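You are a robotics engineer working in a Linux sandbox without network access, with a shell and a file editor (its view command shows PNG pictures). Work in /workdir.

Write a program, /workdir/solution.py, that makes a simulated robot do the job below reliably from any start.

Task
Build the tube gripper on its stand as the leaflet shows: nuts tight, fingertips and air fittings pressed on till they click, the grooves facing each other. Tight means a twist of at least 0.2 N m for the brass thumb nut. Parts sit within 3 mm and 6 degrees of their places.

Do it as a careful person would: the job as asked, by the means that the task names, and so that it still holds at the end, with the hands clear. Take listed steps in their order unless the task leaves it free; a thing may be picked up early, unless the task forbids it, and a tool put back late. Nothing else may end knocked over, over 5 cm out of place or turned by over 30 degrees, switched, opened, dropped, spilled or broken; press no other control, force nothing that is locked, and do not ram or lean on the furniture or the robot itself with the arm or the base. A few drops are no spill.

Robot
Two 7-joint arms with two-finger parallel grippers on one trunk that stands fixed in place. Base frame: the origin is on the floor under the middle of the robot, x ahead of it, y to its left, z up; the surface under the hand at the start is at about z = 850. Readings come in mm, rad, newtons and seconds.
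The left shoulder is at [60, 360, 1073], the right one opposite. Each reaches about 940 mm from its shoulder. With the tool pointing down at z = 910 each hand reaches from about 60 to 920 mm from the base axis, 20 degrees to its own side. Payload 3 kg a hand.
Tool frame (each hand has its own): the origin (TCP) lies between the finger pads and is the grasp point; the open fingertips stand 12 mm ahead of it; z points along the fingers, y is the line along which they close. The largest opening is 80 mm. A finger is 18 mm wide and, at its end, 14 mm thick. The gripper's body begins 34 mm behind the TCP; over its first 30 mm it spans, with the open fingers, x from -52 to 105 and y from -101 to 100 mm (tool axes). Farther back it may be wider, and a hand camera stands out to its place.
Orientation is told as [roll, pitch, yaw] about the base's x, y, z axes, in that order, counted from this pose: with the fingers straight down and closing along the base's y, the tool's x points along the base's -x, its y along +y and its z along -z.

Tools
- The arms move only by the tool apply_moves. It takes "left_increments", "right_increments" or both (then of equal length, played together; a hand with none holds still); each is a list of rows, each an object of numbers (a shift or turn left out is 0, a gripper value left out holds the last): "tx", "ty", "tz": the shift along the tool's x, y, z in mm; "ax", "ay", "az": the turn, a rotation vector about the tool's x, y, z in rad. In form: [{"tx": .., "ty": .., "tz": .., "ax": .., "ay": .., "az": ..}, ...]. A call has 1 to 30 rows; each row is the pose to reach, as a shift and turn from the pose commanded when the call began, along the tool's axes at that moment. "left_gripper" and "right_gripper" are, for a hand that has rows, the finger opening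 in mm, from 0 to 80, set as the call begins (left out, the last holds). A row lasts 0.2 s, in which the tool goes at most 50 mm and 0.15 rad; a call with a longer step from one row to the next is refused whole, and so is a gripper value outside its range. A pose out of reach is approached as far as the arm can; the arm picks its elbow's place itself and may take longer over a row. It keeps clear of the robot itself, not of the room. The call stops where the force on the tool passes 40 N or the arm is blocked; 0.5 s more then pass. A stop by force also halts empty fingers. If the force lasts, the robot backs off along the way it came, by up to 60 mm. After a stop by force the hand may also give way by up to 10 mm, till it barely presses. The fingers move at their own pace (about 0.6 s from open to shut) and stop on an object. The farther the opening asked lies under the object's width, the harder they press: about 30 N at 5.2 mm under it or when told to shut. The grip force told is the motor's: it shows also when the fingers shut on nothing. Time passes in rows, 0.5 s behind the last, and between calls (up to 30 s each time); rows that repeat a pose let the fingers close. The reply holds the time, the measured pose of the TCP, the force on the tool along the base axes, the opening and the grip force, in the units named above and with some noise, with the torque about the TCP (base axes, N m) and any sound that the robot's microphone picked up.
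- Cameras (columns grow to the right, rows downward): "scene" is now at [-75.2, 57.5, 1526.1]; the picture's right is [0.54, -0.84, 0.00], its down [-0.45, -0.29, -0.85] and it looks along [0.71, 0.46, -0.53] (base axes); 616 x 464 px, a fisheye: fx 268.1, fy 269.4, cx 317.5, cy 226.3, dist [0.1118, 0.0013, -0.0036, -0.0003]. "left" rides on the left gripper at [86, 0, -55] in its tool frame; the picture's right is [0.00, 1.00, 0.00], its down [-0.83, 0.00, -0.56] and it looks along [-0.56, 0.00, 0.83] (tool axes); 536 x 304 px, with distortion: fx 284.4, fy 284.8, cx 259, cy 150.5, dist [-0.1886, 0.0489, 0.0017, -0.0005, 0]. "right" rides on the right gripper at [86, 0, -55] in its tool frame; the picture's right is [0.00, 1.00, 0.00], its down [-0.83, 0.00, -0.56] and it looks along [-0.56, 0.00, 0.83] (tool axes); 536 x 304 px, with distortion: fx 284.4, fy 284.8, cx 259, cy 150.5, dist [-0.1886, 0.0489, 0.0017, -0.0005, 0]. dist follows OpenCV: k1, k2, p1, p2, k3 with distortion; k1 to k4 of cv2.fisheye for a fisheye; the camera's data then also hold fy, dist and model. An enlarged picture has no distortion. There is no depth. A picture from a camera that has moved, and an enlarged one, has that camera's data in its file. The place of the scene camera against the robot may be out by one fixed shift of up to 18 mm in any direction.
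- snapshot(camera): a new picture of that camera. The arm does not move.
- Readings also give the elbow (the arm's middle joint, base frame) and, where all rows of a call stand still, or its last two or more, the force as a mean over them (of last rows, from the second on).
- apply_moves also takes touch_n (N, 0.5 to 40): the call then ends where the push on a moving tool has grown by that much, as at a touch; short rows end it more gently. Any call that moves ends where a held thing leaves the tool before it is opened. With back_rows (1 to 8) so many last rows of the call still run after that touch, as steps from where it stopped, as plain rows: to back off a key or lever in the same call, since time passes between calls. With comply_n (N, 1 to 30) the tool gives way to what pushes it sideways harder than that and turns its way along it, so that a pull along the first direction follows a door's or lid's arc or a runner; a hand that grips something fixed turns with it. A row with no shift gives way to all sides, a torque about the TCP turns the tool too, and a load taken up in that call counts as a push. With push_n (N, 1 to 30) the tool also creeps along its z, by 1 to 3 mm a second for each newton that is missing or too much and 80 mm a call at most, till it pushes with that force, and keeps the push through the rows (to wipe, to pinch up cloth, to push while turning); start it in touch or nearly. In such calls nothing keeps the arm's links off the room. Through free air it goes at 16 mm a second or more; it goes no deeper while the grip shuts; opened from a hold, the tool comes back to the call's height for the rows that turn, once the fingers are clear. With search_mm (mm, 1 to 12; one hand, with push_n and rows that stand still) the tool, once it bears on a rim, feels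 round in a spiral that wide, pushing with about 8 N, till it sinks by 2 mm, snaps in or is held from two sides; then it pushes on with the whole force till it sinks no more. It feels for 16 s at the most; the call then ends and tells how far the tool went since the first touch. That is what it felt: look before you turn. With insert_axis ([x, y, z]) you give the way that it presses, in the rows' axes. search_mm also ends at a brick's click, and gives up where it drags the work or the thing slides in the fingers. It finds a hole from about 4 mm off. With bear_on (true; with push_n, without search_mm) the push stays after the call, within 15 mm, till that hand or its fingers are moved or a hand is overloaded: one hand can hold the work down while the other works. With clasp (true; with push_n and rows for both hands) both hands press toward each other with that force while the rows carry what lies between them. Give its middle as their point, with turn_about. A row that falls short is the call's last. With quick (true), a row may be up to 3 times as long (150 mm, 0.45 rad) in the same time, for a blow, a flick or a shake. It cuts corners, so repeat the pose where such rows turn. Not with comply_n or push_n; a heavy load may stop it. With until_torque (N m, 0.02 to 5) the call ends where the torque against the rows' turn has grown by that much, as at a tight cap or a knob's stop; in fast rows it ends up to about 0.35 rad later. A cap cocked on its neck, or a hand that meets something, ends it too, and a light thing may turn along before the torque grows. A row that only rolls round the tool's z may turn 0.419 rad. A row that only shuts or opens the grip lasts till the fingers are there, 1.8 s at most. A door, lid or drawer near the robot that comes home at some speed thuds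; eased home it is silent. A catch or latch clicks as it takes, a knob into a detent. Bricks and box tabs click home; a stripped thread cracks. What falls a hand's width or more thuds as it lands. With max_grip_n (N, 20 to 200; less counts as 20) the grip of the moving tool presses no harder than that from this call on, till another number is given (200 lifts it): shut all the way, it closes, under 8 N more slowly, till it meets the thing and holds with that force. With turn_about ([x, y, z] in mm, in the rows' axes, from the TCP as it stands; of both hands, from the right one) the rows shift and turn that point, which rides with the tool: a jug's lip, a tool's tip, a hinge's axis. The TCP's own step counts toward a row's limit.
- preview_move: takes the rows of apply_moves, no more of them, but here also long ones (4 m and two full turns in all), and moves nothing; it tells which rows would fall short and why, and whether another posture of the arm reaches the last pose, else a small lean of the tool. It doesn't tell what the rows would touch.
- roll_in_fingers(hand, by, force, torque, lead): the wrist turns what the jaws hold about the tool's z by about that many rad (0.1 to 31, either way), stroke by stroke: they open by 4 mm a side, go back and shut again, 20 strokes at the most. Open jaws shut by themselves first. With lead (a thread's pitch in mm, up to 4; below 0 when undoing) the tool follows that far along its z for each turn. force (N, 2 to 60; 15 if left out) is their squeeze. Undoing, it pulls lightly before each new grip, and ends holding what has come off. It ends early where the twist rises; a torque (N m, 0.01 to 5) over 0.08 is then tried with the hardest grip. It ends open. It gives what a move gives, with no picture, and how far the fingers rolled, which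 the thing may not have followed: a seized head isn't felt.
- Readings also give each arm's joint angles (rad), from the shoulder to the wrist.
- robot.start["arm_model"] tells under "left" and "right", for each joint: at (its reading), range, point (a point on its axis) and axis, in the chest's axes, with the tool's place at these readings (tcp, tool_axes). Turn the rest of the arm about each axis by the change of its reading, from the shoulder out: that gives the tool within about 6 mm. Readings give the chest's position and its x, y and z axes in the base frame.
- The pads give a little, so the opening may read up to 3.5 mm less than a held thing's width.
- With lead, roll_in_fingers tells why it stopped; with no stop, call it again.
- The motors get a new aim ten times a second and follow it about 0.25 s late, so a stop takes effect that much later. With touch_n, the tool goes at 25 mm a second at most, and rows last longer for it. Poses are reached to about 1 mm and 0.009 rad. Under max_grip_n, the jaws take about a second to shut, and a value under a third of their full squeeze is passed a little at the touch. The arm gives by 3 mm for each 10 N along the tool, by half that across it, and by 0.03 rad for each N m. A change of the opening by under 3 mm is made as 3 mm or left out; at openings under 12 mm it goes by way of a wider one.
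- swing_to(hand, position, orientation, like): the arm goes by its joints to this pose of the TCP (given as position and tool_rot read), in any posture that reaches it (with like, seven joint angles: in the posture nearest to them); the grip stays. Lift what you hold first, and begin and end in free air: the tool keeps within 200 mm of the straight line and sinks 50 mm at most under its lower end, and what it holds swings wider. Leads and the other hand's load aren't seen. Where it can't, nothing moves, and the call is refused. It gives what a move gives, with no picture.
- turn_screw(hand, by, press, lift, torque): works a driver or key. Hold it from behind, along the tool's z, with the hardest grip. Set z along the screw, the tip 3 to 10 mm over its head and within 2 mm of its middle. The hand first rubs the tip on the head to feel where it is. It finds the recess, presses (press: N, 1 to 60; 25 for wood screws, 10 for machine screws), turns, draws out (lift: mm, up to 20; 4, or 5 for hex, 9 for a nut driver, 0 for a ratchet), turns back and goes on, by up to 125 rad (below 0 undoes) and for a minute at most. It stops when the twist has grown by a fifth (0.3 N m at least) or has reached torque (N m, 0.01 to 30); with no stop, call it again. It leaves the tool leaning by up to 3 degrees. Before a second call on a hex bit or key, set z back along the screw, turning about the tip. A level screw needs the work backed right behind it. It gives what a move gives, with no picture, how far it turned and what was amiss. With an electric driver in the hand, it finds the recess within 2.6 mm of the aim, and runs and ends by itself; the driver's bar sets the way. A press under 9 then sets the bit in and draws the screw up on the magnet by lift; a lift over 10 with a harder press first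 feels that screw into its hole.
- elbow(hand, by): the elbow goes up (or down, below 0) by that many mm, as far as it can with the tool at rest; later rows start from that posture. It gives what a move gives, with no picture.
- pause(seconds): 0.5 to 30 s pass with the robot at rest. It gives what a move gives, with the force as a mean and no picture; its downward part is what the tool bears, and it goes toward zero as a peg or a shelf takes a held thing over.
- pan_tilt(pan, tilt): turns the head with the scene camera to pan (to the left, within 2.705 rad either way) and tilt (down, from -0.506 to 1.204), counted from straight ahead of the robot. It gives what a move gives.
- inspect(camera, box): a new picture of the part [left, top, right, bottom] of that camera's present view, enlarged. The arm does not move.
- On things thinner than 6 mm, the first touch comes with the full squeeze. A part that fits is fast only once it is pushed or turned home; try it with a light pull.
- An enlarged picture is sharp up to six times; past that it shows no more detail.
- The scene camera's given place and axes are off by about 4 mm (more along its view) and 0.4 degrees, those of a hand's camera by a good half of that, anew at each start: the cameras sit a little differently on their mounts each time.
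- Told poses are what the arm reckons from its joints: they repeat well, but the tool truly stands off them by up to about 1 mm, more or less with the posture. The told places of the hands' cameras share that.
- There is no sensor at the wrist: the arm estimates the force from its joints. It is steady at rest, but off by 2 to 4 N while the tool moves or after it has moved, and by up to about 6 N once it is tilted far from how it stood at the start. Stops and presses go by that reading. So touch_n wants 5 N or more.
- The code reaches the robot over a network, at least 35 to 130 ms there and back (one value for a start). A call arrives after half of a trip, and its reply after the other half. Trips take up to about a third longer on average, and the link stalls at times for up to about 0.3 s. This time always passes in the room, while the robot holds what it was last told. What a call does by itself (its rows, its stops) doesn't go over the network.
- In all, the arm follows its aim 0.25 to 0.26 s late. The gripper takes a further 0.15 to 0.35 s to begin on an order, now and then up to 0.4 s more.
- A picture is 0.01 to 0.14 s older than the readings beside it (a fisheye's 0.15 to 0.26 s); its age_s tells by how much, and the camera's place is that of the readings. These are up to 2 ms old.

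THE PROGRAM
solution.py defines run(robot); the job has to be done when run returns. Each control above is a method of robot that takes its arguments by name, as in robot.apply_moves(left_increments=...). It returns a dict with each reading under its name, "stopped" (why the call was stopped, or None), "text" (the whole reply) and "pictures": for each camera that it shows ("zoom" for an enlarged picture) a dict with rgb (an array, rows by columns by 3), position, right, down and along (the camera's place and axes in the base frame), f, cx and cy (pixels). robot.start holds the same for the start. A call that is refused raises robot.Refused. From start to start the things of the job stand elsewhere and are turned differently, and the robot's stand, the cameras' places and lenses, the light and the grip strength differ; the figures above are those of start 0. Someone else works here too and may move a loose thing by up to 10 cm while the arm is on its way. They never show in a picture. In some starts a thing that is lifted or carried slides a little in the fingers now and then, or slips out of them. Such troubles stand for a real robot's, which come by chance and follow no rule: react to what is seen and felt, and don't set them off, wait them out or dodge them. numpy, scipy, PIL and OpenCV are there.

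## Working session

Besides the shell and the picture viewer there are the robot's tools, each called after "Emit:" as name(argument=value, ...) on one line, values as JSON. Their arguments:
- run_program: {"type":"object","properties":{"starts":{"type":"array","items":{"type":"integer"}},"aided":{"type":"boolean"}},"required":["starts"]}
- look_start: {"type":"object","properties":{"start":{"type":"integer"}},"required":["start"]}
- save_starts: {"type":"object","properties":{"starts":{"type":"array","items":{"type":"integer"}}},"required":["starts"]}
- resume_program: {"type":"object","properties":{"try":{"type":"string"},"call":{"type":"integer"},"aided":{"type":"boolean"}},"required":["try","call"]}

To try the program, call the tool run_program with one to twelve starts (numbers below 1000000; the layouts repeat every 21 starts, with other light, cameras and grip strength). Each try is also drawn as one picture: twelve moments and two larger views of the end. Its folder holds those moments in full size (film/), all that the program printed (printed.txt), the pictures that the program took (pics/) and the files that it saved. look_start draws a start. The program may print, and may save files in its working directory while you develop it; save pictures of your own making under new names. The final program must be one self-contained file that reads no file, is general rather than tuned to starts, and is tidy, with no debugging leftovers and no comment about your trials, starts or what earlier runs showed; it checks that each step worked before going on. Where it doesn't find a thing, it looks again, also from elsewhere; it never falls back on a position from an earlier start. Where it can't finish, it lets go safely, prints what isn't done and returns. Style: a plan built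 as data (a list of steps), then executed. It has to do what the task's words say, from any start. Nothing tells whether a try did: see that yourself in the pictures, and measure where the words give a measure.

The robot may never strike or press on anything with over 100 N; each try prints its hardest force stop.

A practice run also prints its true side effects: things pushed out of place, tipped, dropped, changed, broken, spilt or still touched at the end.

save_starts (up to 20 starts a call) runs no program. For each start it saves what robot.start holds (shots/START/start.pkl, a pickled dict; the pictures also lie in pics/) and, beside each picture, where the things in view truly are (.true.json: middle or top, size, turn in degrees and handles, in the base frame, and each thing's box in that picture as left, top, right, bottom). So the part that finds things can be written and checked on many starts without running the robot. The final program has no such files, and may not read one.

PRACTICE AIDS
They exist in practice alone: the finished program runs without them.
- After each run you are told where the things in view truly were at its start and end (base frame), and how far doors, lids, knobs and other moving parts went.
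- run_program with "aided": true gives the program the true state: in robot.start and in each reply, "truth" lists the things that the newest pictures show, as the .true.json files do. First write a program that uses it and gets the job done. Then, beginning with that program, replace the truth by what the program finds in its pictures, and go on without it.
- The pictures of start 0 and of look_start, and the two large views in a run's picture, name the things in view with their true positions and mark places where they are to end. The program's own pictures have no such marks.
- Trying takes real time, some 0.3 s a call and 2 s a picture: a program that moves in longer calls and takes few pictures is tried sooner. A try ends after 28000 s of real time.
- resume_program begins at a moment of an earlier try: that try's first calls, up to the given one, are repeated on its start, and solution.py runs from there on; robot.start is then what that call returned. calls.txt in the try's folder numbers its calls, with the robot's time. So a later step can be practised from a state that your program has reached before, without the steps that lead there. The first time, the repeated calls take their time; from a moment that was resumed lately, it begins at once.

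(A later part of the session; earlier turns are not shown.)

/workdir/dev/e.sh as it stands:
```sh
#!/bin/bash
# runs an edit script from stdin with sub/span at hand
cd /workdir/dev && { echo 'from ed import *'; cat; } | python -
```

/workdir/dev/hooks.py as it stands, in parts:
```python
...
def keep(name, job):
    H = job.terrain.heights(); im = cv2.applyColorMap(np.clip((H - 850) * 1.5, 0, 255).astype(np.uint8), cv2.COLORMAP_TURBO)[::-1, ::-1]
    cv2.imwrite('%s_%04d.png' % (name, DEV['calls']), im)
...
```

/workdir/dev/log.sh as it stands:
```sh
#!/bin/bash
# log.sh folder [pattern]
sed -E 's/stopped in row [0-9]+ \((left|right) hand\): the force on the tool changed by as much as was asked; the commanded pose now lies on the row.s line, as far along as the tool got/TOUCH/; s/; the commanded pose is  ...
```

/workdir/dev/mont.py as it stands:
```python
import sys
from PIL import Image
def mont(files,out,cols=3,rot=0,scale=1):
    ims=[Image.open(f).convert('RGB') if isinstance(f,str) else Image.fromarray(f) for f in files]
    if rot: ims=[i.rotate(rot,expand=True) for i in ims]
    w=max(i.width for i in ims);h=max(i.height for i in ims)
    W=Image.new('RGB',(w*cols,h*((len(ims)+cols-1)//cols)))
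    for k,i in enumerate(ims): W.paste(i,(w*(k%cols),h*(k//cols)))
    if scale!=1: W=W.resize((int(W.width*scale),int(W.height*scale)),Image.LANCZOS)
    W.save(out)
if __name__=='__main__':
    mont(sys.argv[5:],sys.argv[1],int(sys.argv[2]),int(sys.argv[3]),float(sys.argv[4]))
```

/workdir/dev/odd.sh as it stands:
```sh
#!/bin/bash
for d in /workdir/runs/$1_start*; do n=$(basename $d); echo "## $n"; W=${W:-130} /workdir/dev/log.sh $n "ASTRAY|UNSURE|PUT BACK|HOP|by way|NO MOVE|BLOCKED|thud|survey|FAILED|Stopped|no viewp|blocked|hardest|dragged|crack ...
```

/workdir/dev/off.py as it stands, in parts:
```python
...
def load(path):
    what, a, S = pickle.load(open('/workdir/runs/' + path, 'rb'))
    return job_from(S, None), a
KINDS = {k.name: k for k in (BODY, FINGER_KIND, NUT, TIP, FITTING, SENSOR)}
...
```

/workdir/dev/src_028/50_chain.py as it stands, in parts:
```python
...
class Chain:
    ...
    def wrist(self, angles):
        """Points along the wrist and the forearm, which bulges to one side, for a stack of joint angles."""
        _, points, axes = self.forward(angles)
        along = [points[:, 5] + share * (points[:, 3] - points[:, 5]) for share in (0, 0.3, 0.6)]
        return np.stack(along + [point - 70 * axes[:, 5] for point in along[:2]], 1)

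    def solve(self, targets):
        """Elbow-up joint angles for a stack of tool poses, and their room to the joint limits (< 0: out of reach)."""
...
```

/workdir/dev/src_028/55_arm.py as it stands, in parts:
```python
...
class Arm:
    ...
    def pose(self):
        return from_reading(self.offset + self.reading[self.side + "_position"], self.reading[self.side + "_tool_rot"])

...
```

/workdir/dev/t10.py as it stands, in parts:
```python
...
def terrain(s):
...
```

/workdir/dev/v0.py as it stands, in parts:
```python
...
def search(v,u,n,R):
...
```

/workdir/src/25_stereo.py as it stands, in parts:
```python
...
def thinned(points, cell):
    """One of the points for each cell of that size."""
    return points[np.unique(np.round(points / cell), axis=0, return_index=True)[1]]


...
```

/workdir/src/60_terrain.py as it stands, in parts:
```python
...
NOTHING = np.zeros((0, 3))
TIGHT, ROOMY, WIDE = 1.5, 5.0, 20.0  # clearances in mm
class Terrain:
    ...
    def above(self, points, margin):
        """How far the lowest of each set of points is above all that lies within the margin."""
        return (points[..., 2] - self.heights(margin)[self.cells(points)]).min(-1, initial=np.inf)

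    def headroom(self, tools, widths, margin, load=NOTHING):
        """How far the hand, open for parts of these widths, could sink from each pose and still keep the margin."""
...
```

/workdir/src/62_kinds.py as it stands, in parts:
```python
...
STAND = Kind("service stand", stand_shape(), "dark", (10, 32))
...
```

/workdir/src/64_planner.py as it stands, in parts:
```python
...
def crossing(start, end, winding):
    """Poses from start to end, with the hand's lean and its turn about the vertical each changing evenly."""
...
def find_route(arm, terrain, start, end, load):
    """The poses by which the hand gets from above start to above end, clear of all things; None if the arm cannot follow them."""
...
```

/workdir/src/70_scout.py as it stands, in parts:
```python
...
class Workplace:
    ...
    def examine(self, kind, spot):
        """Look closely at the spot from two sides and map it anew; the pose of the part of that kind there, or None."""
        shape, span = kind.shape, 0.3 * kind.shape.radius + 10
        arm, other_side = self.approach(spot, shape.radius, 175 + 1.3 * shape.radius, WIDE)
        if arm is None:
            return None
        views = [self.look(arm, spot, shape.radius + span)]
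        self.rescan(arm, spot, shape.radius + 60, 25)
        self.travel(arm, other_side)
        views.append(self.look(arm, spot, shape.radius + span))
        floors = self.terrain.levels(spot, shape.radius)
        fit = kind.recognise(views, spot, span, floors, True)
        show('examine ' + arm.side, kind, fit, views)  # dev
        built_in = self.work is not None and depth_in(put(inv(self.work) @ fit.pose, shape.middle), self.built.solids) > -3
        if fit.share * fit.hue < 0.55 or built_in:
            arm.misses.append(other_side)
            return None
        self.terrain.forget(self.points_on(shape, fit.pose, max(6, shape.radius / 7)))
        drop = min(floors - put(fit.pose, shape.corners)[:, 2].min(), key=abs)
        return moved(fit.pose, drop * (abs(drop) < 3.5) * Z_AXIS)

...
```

```bash
cd /workdir; python - <<'E'
import re,glob,collections
d=collections.defaultdict(list)
for f in sorted(glob.glob('runs/02[5-9]*/log.txt')+glob.glob('runs/03*/log.txt')):
    for l in open(f):
        m=re.search(r'^ *(\d+).*examine \w+ (.*) share ([\d.]+) score (-?\d+) col ([\d.]+)',l)
        if m:
            sh,sc,co=float(m[3]),int(m[4]),float(m[5])
            if sh*min(1,co/.5)>=.55: d[m[2]].append((sc,sh,f[5:-8],m[1]))
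for k,v in d.items(): print(k,len(v),sorted(v)[:7])
E
cd dev; python -c "
from off import *
print({k:round(v.shape.radius) for k,v in KINDS.items()}, STAND.shape.radius)"
```

```text
service stand 37 [(219, 0.75, '027_start23', '90'), (224, 0.75, '028_start24', '91'), (240, 0.78, '026_start19', '90'), (245, 0.79, '029_start43', '88'), (246, 0.79, '027_start31', '89'), (246, 0.8, '029_start42', '89'), (249, 0.79, '025_start17', '87')]
thumb nut 139 [(7, 0.62, '029_start49', '359'), (35, 0.64, '026_start14', '102'), (36, 0.65, '025_start14', '102'), (37, 0.66, '026_start14', '271'), (38, 0.66, '025_start14', '136'), (38, 0.66, '026_start14', '136'), (42, 0.71, '030_start49', '626')]
gripper body 60 [(309, 0.64, '027_start23', '119'), (328, 0.65, '026_start18', '168'), (356, 0.7, '027_start39', '136'), (363, 0.68, '027_start27', '159'), (381, 0.7, '029_start48', '258'), (386, 0.73, '027_start31', '139'), (389, 0.7, '025_start14', '392')]
finger 102 [(30, 0.67, '029_start42', '241'), (39, 0.55, '029_start48', '488'), (61, 0.59, '026_start19', '179'), (92, 0.67, '027_start23', '152'), (102, 0.71, '027_start23', '183'), (108, 0.72, '027_start22', '314'), (110, 0.73, '027_start27', '190')]
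fingertip 160 [(24, 0.57, '025_start10', '614'), (33, 0.64, '026_start14', '686'), (61, 0.93, '027_start22', '743'), (65, 0.84, '028_start24', '779'), (65, 0.91, '027_start27', '585'), (66, 0.92, '027_start27', '98'), (67, 0.89, '028_start33', '674')]
air fitting 147 [(14, 0.56, '027_start27', '957'), (14, 0.57, '027_start23', '886'), (20, 0.62, '026_start6', '860'), (22, 0.59, '026_start14', '869'), (25, 0.63, '026_start14', '786'), (38, 0.73, '028_start29', '746'), (39, 0.76, '025_start11', '756')]
jaw sensor 85 [(14, 0.75, '027_start39', '1244'), (27, 0.92, '027_start27', '1433'), (34, 0.75, '026_start14', '926'), (37, 0.78, '025_start10', '840'), (40, 0.8, '026_start14', '962'), (40, 0.8, '026_start6', '1137'), (40, 0.81, '025_start17', '901')]
{'gripper body': 86, 'finger': 40, 'thumb nut': 15, 'fingertip': 18, 'air fitting': 15, 'jaw sensor': 22} 110.87549605300534
```

```bash
cd /workdir; python dev/mont.py /tmp/m.png 2 0 0.7 runs/029_start49/fits/0359_examine.jpg runs/029_start42/fits/0241_examine.jpg runs/029_start48/fits/0488_examine.jpg runs/027_start27/fits/0957_examine.jpg runs/027_start23/fits/0886_examine.jpg runs/026_start6/fits/0860_examine.jpg runs/027_start39/fits/1244_examine.jpg runs/025_start10/fits/0614_examine.jpg; W=200 dev/log.sh 029_start49 | awk '$1>=319 && $1<=400' | cut -c1-170
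```

```text
 319 522s work 0.72 score 422 at [718.7 60. 916.9] up [-0. -0. 1.] low 858.5 d [-0.18 -0.24 -0.4 ] [0. 0.1 -0.1] deg
 319 522s seat finger 0.58 score 66 at [731.4 98.8 948.7] up [0.01 0. 1. ] low 921.4 d [-0.07 0.14 0.48] [0.5 -0. 0.2] deg
 319 522s ===== right thumb nut
 319 522s likely thumb nut [(0.85, [835.0, -25.0]), (0.78, [486.0, 1.0]), (0.18, [631.0, 158.0]), (0.07, [711.0, -244.0])]
 334 549s examine right thumb nut 0.74 score 47 col 0.92 at [832.3 -26.1 867.7] up [0. -0.01 1. ] low 859.7
 334 549s move right rest width 25.2 tcp in part [-3.1 0. 20.5] pick [-20. 15.] put [-20. 90.] to [504. 80. 851.] up [0. 0. 1.] cpu 118 mem 203
 338 563s pregrasp thumb nut 0.80 score 54 at [832.8 -25.8 867. ] up [-0. -0.01 1. ] low 859.0 d [0.51 0.33 -0. ] [-0.1 -0.3 0.2] deg
 343 569s descent None [0.39 0.94 0.36] gap 25.0 25.2
 345 573s ASTRAY (array([714.89, 9.62, 1005.44]),)
 359 598s examine left thumb nut 0.62 score 7 at [728.1 -0. 908.3] up [1. 0. 0.03] low 895.6
 366 608s likely thumb nut [(0.56, [481.0, -2.0]), (0.55, [481.0, -2.0]), (0.51, [865.0, 22.0]), (0.33, [690.0, -197.0])]
 370 619s swung left [-0.2 -0.58 -0.07 2.3 -0.04 1.42 -0.26]
 382 636s examine right thumb nut 0.72 score 45 col 0.77 at [484.4 -1.6 859.8] up [0. -0. 1.] low 851.8
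 382 636s move right final width 25.2 tcp in part [-0. 0. 14.] pick [-0. 45.] put [-0. 45.] to [731. 2. 930.] up [0. 0. 1.] cpu 128 mem 203
 385 645s pregrasp thumb nut 0.72 score 44 at [484.6 -1.2 859.2] up [0. 0. 1.] low 851.2 d [0.21 0.37 0.21] [-0.1 0.1 0. ] deg
 390 651s descent None [-0.27 -0.21 0.88] gap 25.2 25.2
 394 658s work 0.66 score 357 at [718.9 59.5 917.5] up [-0. 0. 1.] low 859.2 d [0.21 -0.57 0.67] [-0. -0. 0.5] deg
 396 659s in hand thumb nut 0.75 score 48 col 0.85 at [731.4 1.6 960.6] up [0.01 -0.01 1. ] low 952.5 d [-0.1 -0.19 0.05] [0.1 -0.6 -0. ] deg
 396 659s room 1.26
 400 664s lower TOUCH [-0.47 -0.04 6.94] [0.9, -0.3, 0.4]
```

View /tmp/m.png

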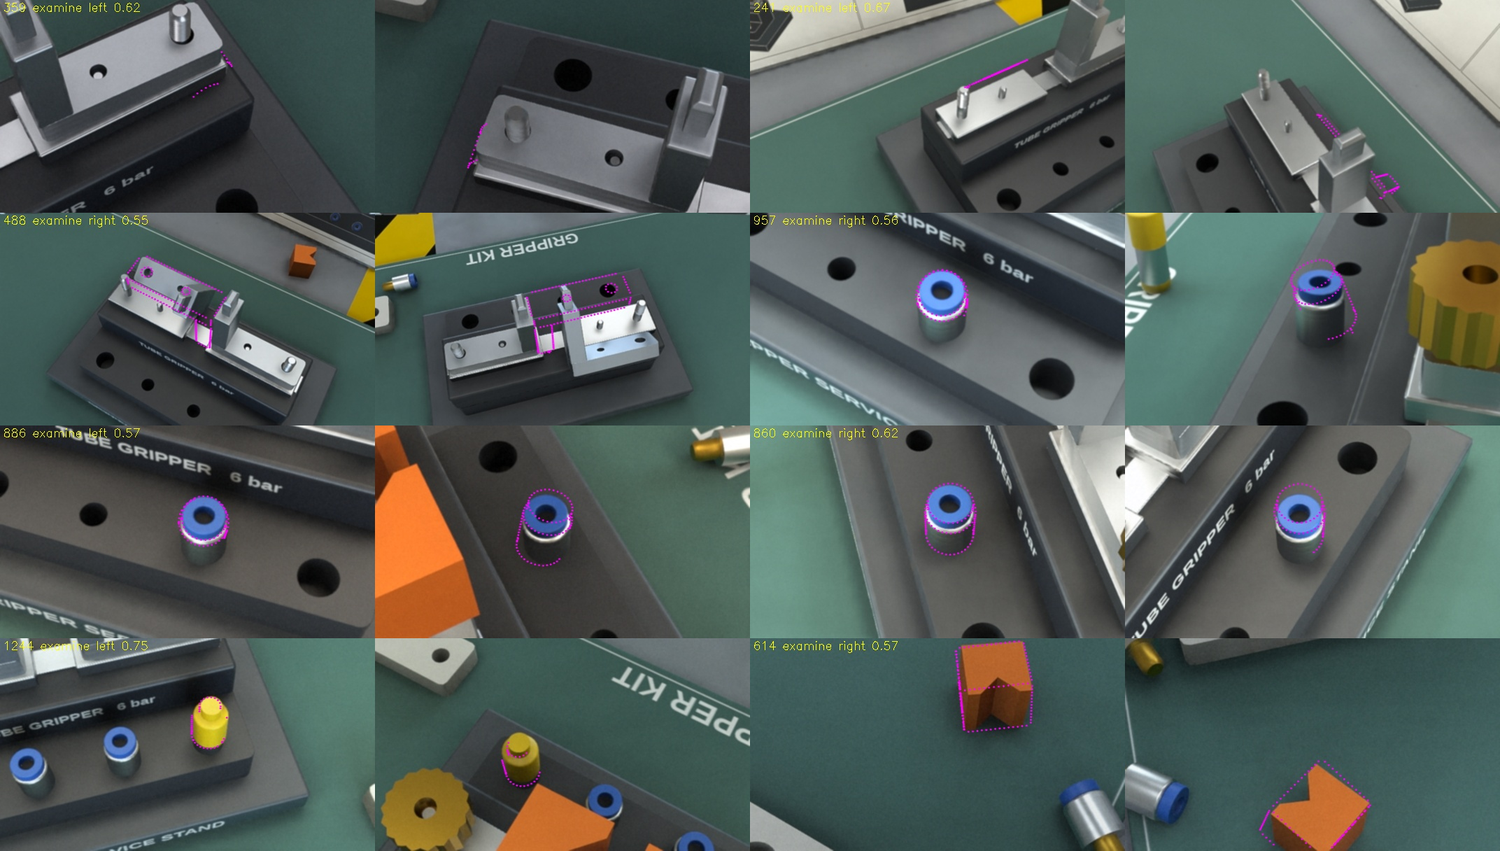

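```bash
cd /workdir; dev/e.sh <<'EOF'
sub('70_scout.py', 'if fit.share * fit.hue < 0.55 or built_in:', 'if fit.share * fit.hue < 0.55 or fit.score < 1.2 * shape.radius or built_in:')
EOF
python build.py
```

```text
1935 lines
```

Emit:
run_program(starts=[44,45,46,47,50,51,52,53,54,55])

```text
start 44: the program ran to its end; ended at 1436 s after 902 calls; force stops 0; side effects: none; picture: runs/031_start44/film.png
truly, at the start (base frame, mm): service stand middle [676.0, 143.0, 873.0], turned -93.0 degrees; gripper body middle [747.0, 385.0, 891.0], turned 73.0 degrees; gripper finger middle [607.0, 344.0, 885.0], turned 59.0 degrees; jaw sensor middle [547.0, 27.0, 879.0], turned -43.0 degrees; gripper finger middle [593.0, 281.0, 885.0], turned -31.0 degrees; jaw sensor middle [621.0, -252.0, 871.0], turned 56.0 degrees; grooved fingertip middle [684.0, -13.0, 869.0], turned 35.0 degrees; brass thumb nut middle [769.0, -47.0, 866.0], turned 77.0 degrees; air fitting middle [558.0, 109.0, 865.0], turned 161.0 degrees; grooved fingertip middle [641.0, -105.0, 869.0], turned 54.0 degrees; brass thumb nut middle [787.0, 146.0, 866.0], turned 4.0 degrees; air fitting middle [577.0, -174.0, 857.0], turned -107.0 degrees; gripper kit board middle [668.0, 143.0, 860.0], turned -93.0 degrees
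truly, at the end (base frame, mm): service stand middle [677.0, 143.0, 873.0], turned -93.0 degrees; gripper body middle [673.0, 144.0, 908.0], turned -93.0 degrees; gripper finger middle [686.0, 104.0, 949.0], turned -93.0 degrees; jaw sensor middle [650.0, 199.0, 900.0], turned -81.0 degrees; gripper finger middle [691.0, 182.0, 949.0], turned 88.0 degrees; jaw sensor middle [644.0, 91.0, 900.0], turned 137.0 degrees; grooved fingertip middle [688.0, 129.0, 975.0], turned -93.0 degrees; brass thumb nut middle [686.0, 85.0, 939.0], turned 41.0 degrees; air fitting middle [646.0, 127.0, 898.0], turned -162.0 degrees; grooved fingertip middle [690.0, 156.0, 975.0], turned 87.0 degrees; brass thumb nut middle [692.0, 201.0, 939.0], turned 88.0 degrees; air fitting middle [648.0, 163.0, 898.0], turned -88.0 degrees; blank tube middle [571.0, 576.0, 905.0], turned -90.0 degrees; sample tube middle [571.0, 628.0, 905.0], turned -90.0 degrees; glass test tube middle [597.0, 627.0, 905.0], turned -90.0 degrees; cream tube rack middle [585.0, 640.0, 881.0], turned -90.0 degrees
The gripper is built.

start 45: the program ran to its end; ended at 1501 s after 957 calls; force stops 0; side effects: none; picture: runs/031_start45/film.png
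truly, at the start (base frame, mm): service stand middle [683.0, 139.0, 873.0], turned -90.0 degrees; gripper body middle [719.0, 440.0, 891.0], turned 68.0 degrees; gripper finger middle [552.0, 356.0, 885.0], turned 88.0 degrees; jaw sensor middle [528.0, 87.0, 871.0], turned -98.0 degrees; gripper finger middle [564.0, 137.0, 885.0], turned -98.0 degrees; jaw sensor middle [518.0, 44.0, 871.0], turned -133.0 degrees; grooved fingertip middle [706.0, -125.0, 869.0], turned 99.0 degrees; brass thumb nut middle [797.0, 264.0, 866.0], turned -126.0 degrees; air fitting middle [715.0, -187.0, 857.0], turned -32.0 degrees; grooved fingertip middle [799.0, -53.0, 869.0], turned 74.0 degrees; brass thumb nut middle [662.0, -114.0, 866.0], turned 5.0 degrees; air fitting middle [624.0, -198.0, 857.0], turned 23.0 degrees; gripper kit board middle [675.0, 139.0, 860.0], turned -90.0 degrees; gripper leaflet middle [938.0, 212.0, 983.0], turned -88.0 degrees; lab beaker middle [730.0, 640.0, 897.0], turned -70.0 degrees
truly, at the end (base frame, mm): service stand middle [684.0, 139.0, 873.0], turned -90.0 degrees; gripper body middle [680.0, 139.0, 908.0], turned -90.0 degrees; gripper finger middle [696.0, 100.0, 949.0], turned -90.0 degrees; jaw sensor middle [654.0, 85.0, 900.0], turned -64.0 degrees; gripper finger middle [696.0, 178.0, 949.0], turned 90.0 degrees; jaw sensor middle [654.0, 193.0, 900.0], turned -93.0 degrees; grooved fingertip middle [696.0, 125.0, 975.0], turned -90.0 degrees; brass thumb nut middle [696.0, 197.0, 939.0], turned 162.0 degrees; air fitting middle [654.0, 121.0, 898.0], turned -140.0 degrees; grooved fingertip middle [696.0, 153.0, 975.0], turned 90.0 degrees; brass thumb nut middle [696.0, 81.0, 939.0], turned -16.0 degrees; air fitting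 middle [654.0, 157.0, 898.0], turned -136.0 degrees; cream tube rack middle [585.0, 690.0, 881.0], turned -90.0 degrees
The gripper is built.

start 46: the program ran to its end; ended at 1540 s after 976 calls; force stops 0; side effects: none; picture: runs/031_start46/film.png
truly, at the start (base frame, mm): service stand middle [604.0, 52.0, 873.0], turned -91.0 degrees; gripper body middle [648.0, 242.0, 891.0], turned 69.0 degrees; gripper finger middle [528.0, 440.0, 877.0], turned 4.0 degrees; jaw sensor middle [517.0, 87.0, 879.0], turned -5.0 degrees; gripper finger middle [476.0, -67.0, 885.0], turned -78.0 degrees; jaw sensor middle [488.0, -163.0, 879.0], turned -118.0 degrees; grooved fingertip middle [638.0, -228.0, 869.0], turned 60.0 degrees; brass thumb nut middle [686.0, -215.0, 866.0], turned 178.0 degrees; air fitting middle [499.0, 43.0, 865.0], turned 72.0 degrees; grooved fingertip middle [642.0, -109.0, 869.0], turned 82.0 degrees; brass thumb nut middle [769.0, -215.0, 858.0], turned -44.0 degrees; air fitting middle [523.0, -329.0, 857.0], turned 92.0 degrees; gripper kit board middle [596.0, 52.0, 860.0], turned -91.0 degrees; gripper leaflet middle [887.0, 111.0, 983.0], turned -87.0 degrees
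truly, at the end (base frame, mm): service stand middle [604.0, 52.0, 873.0], turned -91.0 degrees; gripper body middle [600.0, 53.0, 908.0], turned -91.0 degrees; gripper finger middle [616.0, 14.0, 949.0], turned -91.0 degrees; jaw sensor middle [573.0, -1.0, 900.0], turned -73.0 degrees; gripper finger middle [617.0, 91.0, 949.0], turned 90.0 degrees; jaw sensor middle [575.0, 107.0, 900.0], turned -67.0 degrees; grooved fingertip middle [616.0, 39.0, 975.0], turned -91.0 degrees; brass thumb nut middle [615.0, -6.0, 939.0], turned 169.0 degrees; air fitting middle [574.0, 35.0, 898.0], turned -25.0 degrees; grooved fingertip middle [617.0, 65.0, 975.0], turned 89.0 degrees; brass thumb nut middle [617.0, 110.0, 939.0], turned -49.0 degrees; air fitting middle [575.0, 71.0, 898.0], turned 31.0 degrees; cream tube rack middle [535.0, 590.0, 881.0], turned -90.0 degrees; lab beaker middle [680.0, 540.0, 897.0], turned -70.0 degrees
The gripper is built.

start 47: the program ran to its end; ended at 1476 s after 906 calls; force stops 0; side effects: none; picture: runs/031_start47/film.png
truly, at the start (base frame, mm): service stand middle [618.0, 60.0, 873.0], turned -90.0 degrees; gripper body middle [654.0, 308.0, 891.0], turned -61.0 degrees; gripper finger middle [513.0, 264.0, 885.0], turned 91.0 degrees; jaw sensor middle [500.0, -132.0, 879.0], turned -114.0 degrees; gripper finger middle [521.0, 162.0, 885.0], turned 117.0 degrees; jaw sensor middle [720.0, -232.0, 879.0], turned 144.0 degrees; grooved fingertip middle [727.0, 95.0, 869.0], turned -79.0 degrees; brass thumb nut middle [731.0, -13.0, 866.0], turned -135.0 degrees; air fitting middle [474.0, 32.0, 859.0], turned -162.0 degrees; grooved fingertip middle [668.0, -229.0, 869.0], turned -166.0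 degrees; brass thumb nut middle [668.0, -133.0, 866.0], turned -153.0 degrees; air fitting middle [588.0, 180.0, 865.0], turned 36.0 degrees; blank tube middle [521.0, 526.0, 905.0], turned -90.0 degrees; gripper kit board middle [610.0, 60.0, 860.0], turned -90.0 degrees; lab beaker middle [680.0, 540.0, 897.0], turned -70.0 degrees; glass test tube middle [547.0, 577.0, 905.0], turned -90.0 degrees
truly, at the end (base frame, mm): service stand middle [618.0, 60.0, 873.0], turned -89.0 degrees; gripper body middle [614.0, 60.0, 908.0], turned -89.0 degrees; gripper finger middle [630.0, 21.0, 949.0], turned -91.0 degrees; jaw sensor middle [587.0, 114.0, 900.0], turned -54.0 degrees; gripper finger middle [629.0, 99.0, 949.0], turned 91.0 degrees; jaw sensor middle [588.0, 6.0, 900.0], turned 138.0 degrees; grooved fingertip middle [630.0, 74.0, 975.0], turned 91.0 degrees; brass thumb nut middle [629.0, 118.0, 939.0], turned -148.0 degrees; air fitting middle [588.0, 78.0, 898.0], turned -161.0 degrees; grooved fingertip middle [631.0, 47.0, 975.0], turned -89.0 degrees; brass thumb nut middle [631.0, 2.0, 939.0], turned -157.0 degrees; air fitting middle [588.0, 42.0, 898.0], turned 157.0 degrees; blank tube middle [521.0, 526.0, 905.0], turned -90.0 degrees; glass test tube middle [547.0, 577.0, 905.0], turned -90.0 degrees; cream tube rack middle [535.0, 590.0, 881.0], turned -90.0 degrees; lab beaker middle [680.0, 540.0, 897.0], turned -70.0 degrees
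The gripper is built.

start 50: the program ran to its end; ended at 1371 s after 896 calls; force stops 0; side effects: none; picture: runs/031_start50/film.png
truly, at the start (base frame, mm): service stand middle [618.0, 210.0, 873.0], turned -90.0 degrees; gripper body middle [699.0, 487.0, 891.0], turned -96.0 degrees; gripper finger middle [501.0, 463.0, 885.0], turned 123.0 degrees; jaw sensor middle [575.0, 31.0, 879.0], turned -137.0 degrees; gripper finger middle [486.0, 328.0, 885.0], turned -93.0 degrees; jaw sensor middle [486.0, -29.0, 879.0], turned 17.0 degrees; grooved fingertip middle [770.0, 67.0, 861.0], turned 115.0 degrees; brass thumb nut middle [635.0, 373.0, 866.0], turned 129.0 degrees; air fitting middle [552.0, -140.0, 857.0], turned 22.0 degrees; grooved fingertip middle [754.0, -79.0, 859.0], turned 91.0 degrees; brass thumb nut middle [765.0, 252.0, 858.0], turned 16.0 degrees; air fitting middle [603.0, -96.0, 865.0], turned -17.0 degrees; gripper kit board middle [610.0, 210.0, 860.0], turned -90.0 degrees; gripper leaflet middle [902.0, 296.0, 983.0], turned -90.0 degrees
truly, at the end (base frame, mm): service stand middle [618.0, 210.0, 873.0], turned -90.0 degrees; gripper body middle [614.0, 209.0, 908.0], turned -90.0 degrees; gripper finger middle [630.0, 171.0, 949.0], turned -91.0 degrees; jaw sensor middle [588.0, 263.0, 900.0], turned -104.0 degrees; gripper finger middle [630.0, 248.0, 949.0], turned 91.0 degrees; jaw sensor middle [588.0, 155.0, 900.0], turned 63.0 degrees; grooved fingertip middle [631.0, 196.0, 975.0], turned -90.0 degrees; brass thumb nut middle [630.0, 151.0, 939.0], turned 40.0 degrees; air fitting middle [588.0, 227.0, 898.0], turned 180.0 degrees; grooved fingertip middle [630.0, 223.0, 975.0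], turned 90.0 degrees; brass thumb nut middle [630.0, 267.0, 939.0], turned -55.0 degrees; air fitting middle [588.0, 191.0, 898.0], turned 143.0 degrees; sample tube middle [521.0, 728.0, 905.0], turned -90.0 degrees; cream tube rack middle [535.0, 740.0, 881.0], turned -90.0 degrees
The gripper is built.

start 51: the program ran to its end; ended at 1762 s after 1120 calls; force stops 0; side effects: none; picture: runs/031_start51/film.png
truly, at the start (base frame, mm): service stand middle [663.0, 188.0, 873.0], turned -88.0 degrees; gripper body middle [692.0, 486.0, 891.0], turned -10.0 degrees; gripper finger middle [568.0, 551.0, 877.0], turned 145.0 degrees; jaw sensor middle [637.0, -36.0, 879.0], turned -111.0 degrees; gripper finger middle [539.0, 468.0, 885.0], turned 141.0 degrees; jaw sensor middle [614.0, -104.0, 879.0], turned -145.0 degrees; grooved fingertip middle [811.0, 45.0, 860.0], turned -28.0 degrees; brass thumb nut middle [780.0, -50.0, 866.0], turned -52.0 degrees; air fitting middle [527.0, -113.0, 857.0], turned 158.0 degrees; grooved fingertip middle [811.0, 94.0, 859.0], turned -178.0 degrees; brass thumb nut middle [654.0, 40.0, 866.0], turned 72.0 degrees; air fitting middle [554.0, 251.0, 865.0], turned -33.0 degrees; blank tube middle [571.0, 676.0, 905.0], turned -90.0 degrees; gripper kit board middle [655.0, 188.0, 860.0], turned -88.0 degrees; sample tube middle [571.0, 728.0, 905.0], turned -90.0 degrees; glass test tube middle [597.0, 727.0, 905.0], turned -90.0 degrees
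truly, at the end (base frame, mm): service stand middle [663.0, 188.0, 873.0], turned -88.0 degrees; gripper body middle [659.0, 188.0, 908.0], turned -87.0 degrees; gripper finger middle [673.0, 227.0, 949.0], turned 94.0 degrees; jaw sensor middle [636.0, 133.0, 900.0], turned -115.0 degrees; gripper finger middle [677.0, 150.0, 949.0], turned -86.0 degrees; jaw sensor middle [631.0, 241.0, 900.0], turned -105.0 degrees; grooved fingertip middle [676.0, 175.0, 975.0], turned -88.0 degrees; brass thumb nut middle [678.0, 131.0, 939.0], turned -83.0 degrees; air fitting middle [634.0, 169.0, 898.0], turned 47.0 degrees; grooved fingertip middle [675.0, 202.0, 975.0], turned 93.0 degrees; brass thumb nut middle [672.0, 247.0, 939.0], turned -29.0 degrees; air fitting middle [632.0, 205.0, 898.0], turned 136.0 degrees; blank tube middle [571.0, 676.0, 905.0], turned -90.0 degrees; sample tube middle [571.0, 728.0, 905.0], turned -90.0 degrees; glass test tube middle [597.0, 727.0, 905.0], turned -90.0 degrees
The gripper is built.

start 52: the program ran to its end; ended at 1415 s after 883 calls; force stops 0; side effects: none; picture: runs/031_start52/film.png
truly, at the start (base frame, mm): service stand middle [618.0, 210.0, 873.0], turned -90.0 degrees; gripper body middle [694.0, 405.0, 891.0], turned -170.0 degrees; gripper finger middle [491.0, 511.0, 885.0], turned 120.0 degrees; jaw sensor middle [509.0, 266.0, 879.0], turned -46.0 degrees; gripper finger middle [508.0, 210.0, 885.0], turned -160.0 degrees; jaw sensor middle [470.0, -11.0, 871.0], turned -21.0 degrees; grooved fingertip middle [782.0, -77.0, 861.0], turned -26.0 degrees; brass thumb nut middle [635.0, -14.0, 866.0], turned 47.0 degrees; air fitting middle [549.0, -85.0, 865.0], turned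 -160.0 degrees; grooved fingertip middle [603.0, 40.0, 869.0], turned -44.0 degrees; brass thumb nut middle [704.0, -43.0, 866.0], turned -19.0 degrees; air fitting middle [605.0, -92.0, 865.0], turned 50.0 degrees; blank tube middle [521.0, 676.0, 905.0], turned -90.0 degrees; glass test tube middle [547.0, 727.0, 905.0], turned -90.0 degrees; sample tube middle [521.0, 728.0, 905.0], turned -90.0 degrees; lab beaker middle [680.0, 690.0, 897.0], turned -70.0 degrees
truly, at the end (base frame, mm): service stand middle [618.0, 210.0, 873.0], turned -90.0 degrees; gripper body middle [615.0, 210.0, 908.0], turned -90.0 degrees; gripper finger middle [631.0, 249.0, 949.0], turned 90.0 degrees; jaw sensor middle [589.0, 156.0, 900.0], turned -46.0 degrees; gripper finger middle [631.0, 171.0, 949.0], turned -89.0 degrees; jaw sensor middle [589.0, 264.0, 900.0], turned -52.0 degrees; grooved fingertip middle [631.0, 223.0, 975.0], turned 90.0 degrees; brass thumb nut middle [631.0, 152.0, 939.0], turned 35.0 degrees; air fitting middle [589.0, 228.0, 898.0], turned -169.0 degrees; grooved fingertip middle [631.0, 196.0, 975.0], turned -90.0 degrees; brass thumb nut middle [631.0, 268.0, 939.0], turned -60.0 degrees; air fitting middle [589.0, 192.0, 898.0], turned -149.0 degrees; blank tube middle [521.0, 676.0, 905.0], turned -90.0 degrees; sample tube middle [521.0, 728.0, 905.0], turned -90.0 degrees; glass test tube middle [547.0, 727.0, 905.0], turned -90.0 degrees; cream tube rack middle [535.0, 740.0, 881.0], turned -90.0 degrees
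The gripper is built.

start 53: the program ran to its end; ended at 214 s after 147 calls; force stops 0; side effects: none; picture: runs/031_start53/film.png
truly, at the start (base frame, mm): service stand middle [668.0, 60.0, 873.0], turned -90.0 degrees; gripper body middle [686.0, 398.0, 889.0], turned -169.0 degrees; gripper finger middle [568.0, 57.0, 885.0], turned 3.0 degrees; jaw sensor middle [724.0, -290.0, 871.0], turned -44.0 degrees; gripper finger middle [564.0, 271.0, 885.0], turned -127.0 degrees; jaw sensor middle [553.0, 114.0, 879.0], turned -116.0 degrees; grooved fingertip middle [803.0, 81.0, 860.0], turned 76.0 degrees; brass thumb nut middle [732.0, -220.0, 866.0], turned -56.0 degrees; air fitting middle [514.0, -56.0, 857.0], turned 28.0 degrees; grooved fingertip middle [778.0, -61.0, 869.0], turned -63.0 degrees; brass thumb nut middle [823.0, -163.0, 858.0], turned -13.0 degrees; air fitting middle [627.0, -301.0, 857.0], turned 116.0 degrees; gripper kit board middle [660.0, 60.0, 860.0], turned -90.0 degrees; blank tube middle [571.0, 526.0, 905.0], turned -90.0 degrees; gripper leaflet middle [937.0, 104.0, 983.0], turned -86.0 degrees; lab beaker middle [730.0, 540.0, 897.0], turned -70.0 degrees
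truly, at the end (base frame, mm): service stand middle [668.0, 60.0, 873.0], turned -90.0 degrees; gripper body middle [686.0, 398.0, 889.0], turned -169.0 degrees; gripper finger middle [568.0, 57.0, 885.0], turned 3.0 degrees; gripper finger middle [564.0, 271.0, 885.0], turned -127.0 degrees; jaw sensor middle [553.0, 114.0, 879.0], turned -116.0 degrees; grooved fingertip middle [451.0, 50.0, 860.0], turned -90.0 degrees; brass thumb nut middle [732.0, -220.0, 866.0], turned -56.0 degrees; air fitting middle [514.0, -56.0, 857.0], turned 28.0 degrees; grooved fingertip middle [778.0, -61.0, 869.0], turned -63.0 degrees; brass thumb nut middle [823.0, -163.0, 858.0], turned -13.0 degrees; gripper kit board middle [660.0, 60.0, 860.0], turned -90.0 degrees; gripper leaflet middle [937.0, 104.0, 983.0], turned -86.0 degrees; blank tube middle [571.0, 526.0, 905.0], turned -90.0 degrees; sample tube middle [571.0, 578.0, 905.0], turned -90.0 degrees; cream tube rack middle [585.0, 590.0, 881.0], turned -90.0 degrees; lab beaker middle [730.0, 540.0, 897.0], turned -70.0 degrees
Stopped: could not fit the gripper body
Not done: body on the stand, right finger, left finger, right thumb nut, left thumb nut, right fingertip, left fingertip, right air fitting, left air fitting, right jaw sensor, left jaw sensor

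start 54: the program ran to its end; ended at 1569 s after 953 calls; force stops 0; side effects: none; picture: runs/031_start54/film.png
truly, at the start (base frame, mm): service stand middle [653.0, 45.0, 873.0], turned -90.0 degrees; gripper body middle [704.0, 247.0, 891.0], turned 16.0 degrees; gripper finger middle [551.0, 155.0, 885.0], turned 29.0 degrees; jaw sensor middle [550.0, -122.0, 879.0], turned -146.0 degrees; gripper finger middle [654.0, 428.0, 877.0], turned -143.0 degrees; jaw sensor middle [616.0, -204.0, 879.0], turned -57.0 degrees; grooved fingertip middle [784.0, -2.0, 860.0], turned 0.0 degrees; brass thumb nut middle [737.0, -202.0, 866.0], turned -107.0 degrees; air fitting middle [549.0, 216.0, 865.0], turned -46.0 degrees; grooved fingertip middle [741.0, 137.0, 869.0], turned -53.0 degrees; brass thumb nut middle [761.0, -155.0, 866.0], turned 15.0 degrees; air fitting middle [724.0, -262.0, 865.0], turned -52.0 degrees; gripper kit board middle [645.0, 45.0, 860.0], turned -90.0 degrees; blank tube middle [571.0, 526.0, 905.0], turned -90.0 degrees; sample tube middle [571.0, 578.0, 905.0], turned -90.0 degrees; glass test tube middle [597.0, 577.0, 905.0], turned -90.0 degrees
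truly, at the end (base frame, mm): service stand middle [653.0, 45.0, 873.0], turned -90.0 degrees; gripper body middle [649.0, 45.0, 908.0], turned -90.0 degrees; gripper finger middle [666.0, 6.0, 949.0], turned -89.0 degrees; jaw sensor middle [624.0, -9.0, 900.0], turned 167.0 degrees; gripper finger middle [665.0, 84.0, 949.0], turned 91.0 degrees; jaw sensor middle [623.0, 99.0, 900.0], turned -41.0 degrees; grooved fingertip middle [665.0, 32.0, 975.0], turned -90.0 degrees; brass thumb nut middle [666.0, -13.0, 939.0], turned -116.0 degrees; air fitting middle [623.0, 63.0, 898.0], turned 141.0 degrees; grooved fingertip middle [665.0, 58.0, 975.0], turned 91.0 degrees; brass thumb nut middle [665.0, 103.0, 939.0], turned 8.0 degrees; air fitting middle [623.0, 27.0, 898.0], turned -172.0 degrees; blank tube middle [571.0, 526.0, 905.0], turned -90.0 degrees; sample tube middle [571.0, 578.0, 905.0], turned -90.0 degrees; glass test tube middle [597.0, 577.0, 905.0], turned -90.0 degrees; cream tube rack middle [585.0, 590.0, 881.0], turned -90.0 degrees
The gripper is built.

start 55: the program ran to its end; ended at 2330 s after 1375 calls; force stops 0; side effects: none; picture: runs/031_start55/film.png
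truly, at the start (base frame, mm): service stand middle [674.0, 75.0, 873.0], turned -91.0 degrees; gripper body middle [748.0, 347.0, 891.0], turned 118.0 degrees; gripper finger middle [551.0, 220.0, 885.0], turned 147.0 degrees; jaw sensor middle [637.0, -199.0, 879.0], turned 139.0 degrees; gripper finger middle [629.0, 272.0, 885.0], turned 166.0 degrees; jaw sensor middle [516.0, -121.0, 871.0], turned -123.0 degrees; grooved fingertip middle [716.0, -142.0, 869.0], turned -32.0 degrees; brass thumb nut middle [789.0, 12.0, 866.0], turned -80.0 degrees; grooved fingertip middle [815.0, -78.0, 860.0], turned 62.0 degrees; brass thumb nut middle [807.0, 63.0, 863.0], turned 86.0 degrees; air fitting middle [549.0, -270.0, 857.0], turned -148.0 degrees; gripper kit board middle [666.0, 75.0, 860.0], turned -91.0 degrees; blank tube middle [571.0, 526.0, 905.0], turned -90.0 degrees; gripper leaflet middle [950.0, 117.0, 983.0], turned -91.0 degrees; lab beaker middle [730.0, 540.0, 897.0], turned -70.0 degrees; conical flask middle [840.0, 500.0, 922.0], turned -90.0 degrees
truly, at the end (base frame, mm): service stand middle [674.0, 75.0, 873.0], turned -91.0 degrees; gripper body middle [670.0, 76.0, 908.0], turned -91.0 degrees; gripper finger middle [687.0, 114.0, 949.0], turned 90.0 degrees; jaw sensor middle [646.0, 130.0, 900.0], turned 162.0 degrees; gripper finger middle [685.0, 37.0, 949.0], turned -91.0 degrees; jaw sensor middle [643.0, 23.0, 900.0], turned -50.0 degrees; grooved fingertip middle [687.0, 89.0, 975.0], turned 88.0 degrees; brass thumb nut middle [687.0, 133.0, 939.0], turned -136.0 degrees; air fitting middle [644.0, 58.0, 898.0], turned -148.0 degrees; grooved fingertip middle [686.0, 62.0, 975.0], turned -92.0 degrees; brass thumb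 nut middle [685.0, 17.0, 939.0], turned 26.0 degrees; air fitting middle [644.0, 94.0, 898.0], turned 159.0 degrees; blank tube middle [571.0, 526.0, 905.0], turned -90.0 degrees; cream tube rack middle [585.0, 590.0, 881.0], turned -90.0 degrees; lab beaker middle [730.0, 540.0, 897.0], turned -70.0 degrees
The gripper is built.
```

```bash
cd /workdir; W=210 dev/log.sh 031_start53 | awk '$1>=110' | head -40;  N=16 W=140 dev/odd.sh 031 | grep -v "^## 031_start53"
```

```text
 113 159s in hand fingertip 0.62 score 29 at [452.3 50.5 875.2] up [-0.02 1. -0. ] low 865.1 d [-0.23 0.61 -0.1 ] [0.9 0. 0.4] deg
 116 164s future cost 1.03
 124 174s ===== fingertip into the open
 128 184s swung left [-0.21 -0.58 -0.07 2.3 -0.04 1.42 -0.26]
 140 201s examine right fingertip 0.96 score 73 at [776.9 -61.1 869.8] up [-0. 0. 1.] low 858.8
 140 201s future cost 1.15
 140 201s future cost 1.15
 147 214s ===== jaw sensor into the open
 147 214s by way of home
 147 214s by way of home
 147 214s BLOCKED
 147 214s by way of home
 147 214s by way of home
 147 214s BLOCKED
 147 214s by way of home
 147 214s by way of home
 147 214s BLOCKED
 147 214s by way of home
 147 214s by way of home
 147 214s BLOCKED
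 147 214s by way of home
 147 214s by way of home
 147 214s BLOCKED
 147 214s by way of home
 147 214s by way of home
 147 214s BLOCKED
 147 214s by way of home
 147 214s by way of home
 147 214s BLOCKED
 147 214s by way of home
 147 214s by way of home
 147 214s BLOCKED
 147 214s by way of home
 147 214s by way of home
 147 214s BLOCKED
 147 214s by way of home
 147 214s by way of home
 147 214s BLOCKED
 147 214s by way of home
 147 214s by way of home
## 031_start44
## 031_start45
## 031_start46
 701 1067s ASTRAY (array([382.47, -23.16, 910.06]),)
 715 1090s examine right air fitting 0.24 score -17 col 0.02 at [385.7 -42. 866. ] up [0.1 0.02 0.99] low 851.7 UNSURE
## 031_start47
## 031_start50
 156 213s work 0.49 score 30 at [616.2 211.5 873.6] up [0. -0. 1.] low 859.8 d [-0.24 2.59 0.92] [-0. -0. -0.4] deg UNSURE
 175 251s ASTRAY (array([487.32, 349.61, 925.77]),)
 185 263s examine left finger 0.48 score 27 at [462. 341. 860.9] up [0.06 -1. -0.07] low 849.5 UNSURE
## 031_start51
 100 131s NO MOVE
 108 154s dragged [0. 27.46 0. ] None
 119 167s examine left thumb nut 0.29 score -17 col 0.02 at [805.3 110. 864.5] up [0.92 0.02 -0.4 ] low 849.7 UNSURE
 195 274s ASTRAY (array([695.19, 499.68, 928.33]),)
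 272 413s ASTRAY (array([673.68, 293.28, 981.14]),)
 282 425s examine left finger 0.48 score 27 at [664.4 319.3 885.4] up [-0.01 -0.01 1. ] low 858.1 UNSURE
 889 1360s NO MOVE
 896 1380s dragged [-25.55 10.58 0. ] None
 916 1416s by way of home
1079 1684s ASTRAY (array([615.47, -106.61, 927.91]),)
## 031_start52
 147 214s by way of home
 147 214s by way of home
 147 214s BLOCKED
 147 214s by way of home
 147 214s by way of home
 147 214s BLOCKED
 147 214s by way of home
 147 214s by way of home
 147 214s BLOCKED
 147 214s by way of home
 147 214s by way of home
 147 214s BLOCKED
 147 214s by way of home
 147 214s by way of home
 147 214s BLOCKED
 147 214s by way of home
## 031_start54
## 031_start55
 126 174s ASTRAY (array([814.3 , 61.97, 912.19]),)
 136 185s examine left thumb nut 0.25 score -21 col 0.02 at [832.8 52. 863.6] up [0.69 -0.01 0.72] low 852.0 UNSURE
 326 524s ASTRAY (array([784.95, 9.24, 944.17]),)
 340 552s examine left thumb nut 0.31 score -12 col 0.02 at [785.9 16.7 872.2] up [0.96 -0.01 0.27] low 859.0 UNSURE
1067 1764s HOP None [-1.56 0.28 35.68] [-0.01 0.01 0.01] [-1.3 0.75 1.39 2.8 0.26 -0.57 2.06] [0.13 0.11 0.02 2.53 2.4 0.45 0.43]
1067 1764s by way of home
1081 1796s by way of home
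1132 1882s ASTRAY (array([565.35, -56.45, 934.19]),)
1142 1892s examine right jaw sensor 0.26 score -16 col 0.02 at [585.1 -57.8 883.1] up [0.47 -0.24 0.85] low 862.3 UNSURE
1174 1952s ASTRAY (array([598.46, 0.7 , 941.19]),)
1184 1964s NO MOVE
1192 1987s dragged [-28.65 11.87 0. ] None
1207 2013s NO MOVE
1214 2031s dragged [-21.93 21.93 0. ] None
1231 2059s NO MOVE
1239 2079s ASTRAY (array([593.74, -10.28, 865.78]),)
```

```bash
cd /workdir/dev; ls ../runs/031_start53/state | head -5; cat > t35.py <<'E'
from off import *
job,a=load('031_start53/state/0147_blocked.pkl')
keep('/tmp/t',job)
for arm in job.arms:
    print(arm.side,arm.pose[:3,3],arm.pose[:3,2],arm.joints,arm.chain.solve(arm.pose[None]))
    start,end=arm.pose,arm.home
    for margin in (WIDE,ROOMY):
        poses=crossing(start,end,0)
        print(margin,'headroom',job.terrain.headroom(poses,80,margin).round(), 'wrist',(job.terrain.above(arm.chain.wrist(arm.chain.solve(poses)[0]),45)-70).round())
    print(find_route(arm,job.terrain,start,end,NOTHING) is not None)
P=job.terrain.points; l=(P[:,2]>1000)&(P[:,0]<900)
print(l.sum(), thinned(P[l],30).round())
E
python t35.py;  python - <<'E'
import cv2
im=cv2.imread('/tmp/t_0000.png'); cv2.imwrite('/tmp/m.png',im)
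E
```

```text
0090_step.pkl
0124_step.pkl
0147_blocked.pkl
0147_step.pkl
0147_stuck.pkl
left [ 419.48  469.45 1200.18] [ 0.01 -0.   -1.  ] [-0.21 -0.58 -0.07  2.3  -0.04  1.42 -0.26] (array([[-0.2 , -0.59, -0.07,  2.3 , -0.04,  1.42, -0.26]]), array([0.73]))
20.0 headroom [327. 327.] wrist [471. 471.]
5.0 headroom [334. 334.] wrist [471. 471.]
True
right [ 751.4  -105.44 1123.58] [-0.06 -0.09 -0.99] [ 0.19  0.89  0.49  0.61 -0.43  1.78 -0.58] (array([[ 0.36,  0.84,  0.03,  0.64, -0.09,  1.74, -0.67]]), array([0.02]))
20.0 headroom [229. 238. 248. 231. 233. 236. 240. 245. 248. 251. 254. 262. 185. 187. 176. 151. 159. 197. 212. 308. 311. 314. 317. 320. 324. 327.] wrist [347. 372. 382. 399. 402. 404. 407. 410. 413. 421. 424. 438. 441. 452. 455. 458. 460. 463. 466. 469. 472. 473. 473. 472. 472. 471.]
5.0 headroom [249. 252. 255. 258. 242. 244. 253. 253. 256. 264. 267. 270. 285. 195. 197. 199. 202. 213. 312. 315. 318. 321. 325. 328. 331. 334.] wrist [347. 372. 382. 399. 402. 404. 407. 410. 413. 421. 424. 438. 441. 452. 455. 458. 460. 463. 466. 469. 472. 473. 473. 472. 472. 471.]
False
156 [[ 590. -568. 1000.]
 [ 595. -429. 1000.]
 [ 849.  635. 1007.]
 [ 855.  646. 1022.]
 [ 860.  624. 1015.]
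 [ 864.  658. 1001.]
 [ 858.  649. 1021.]
 [ 887.  648. 1015.]]
```

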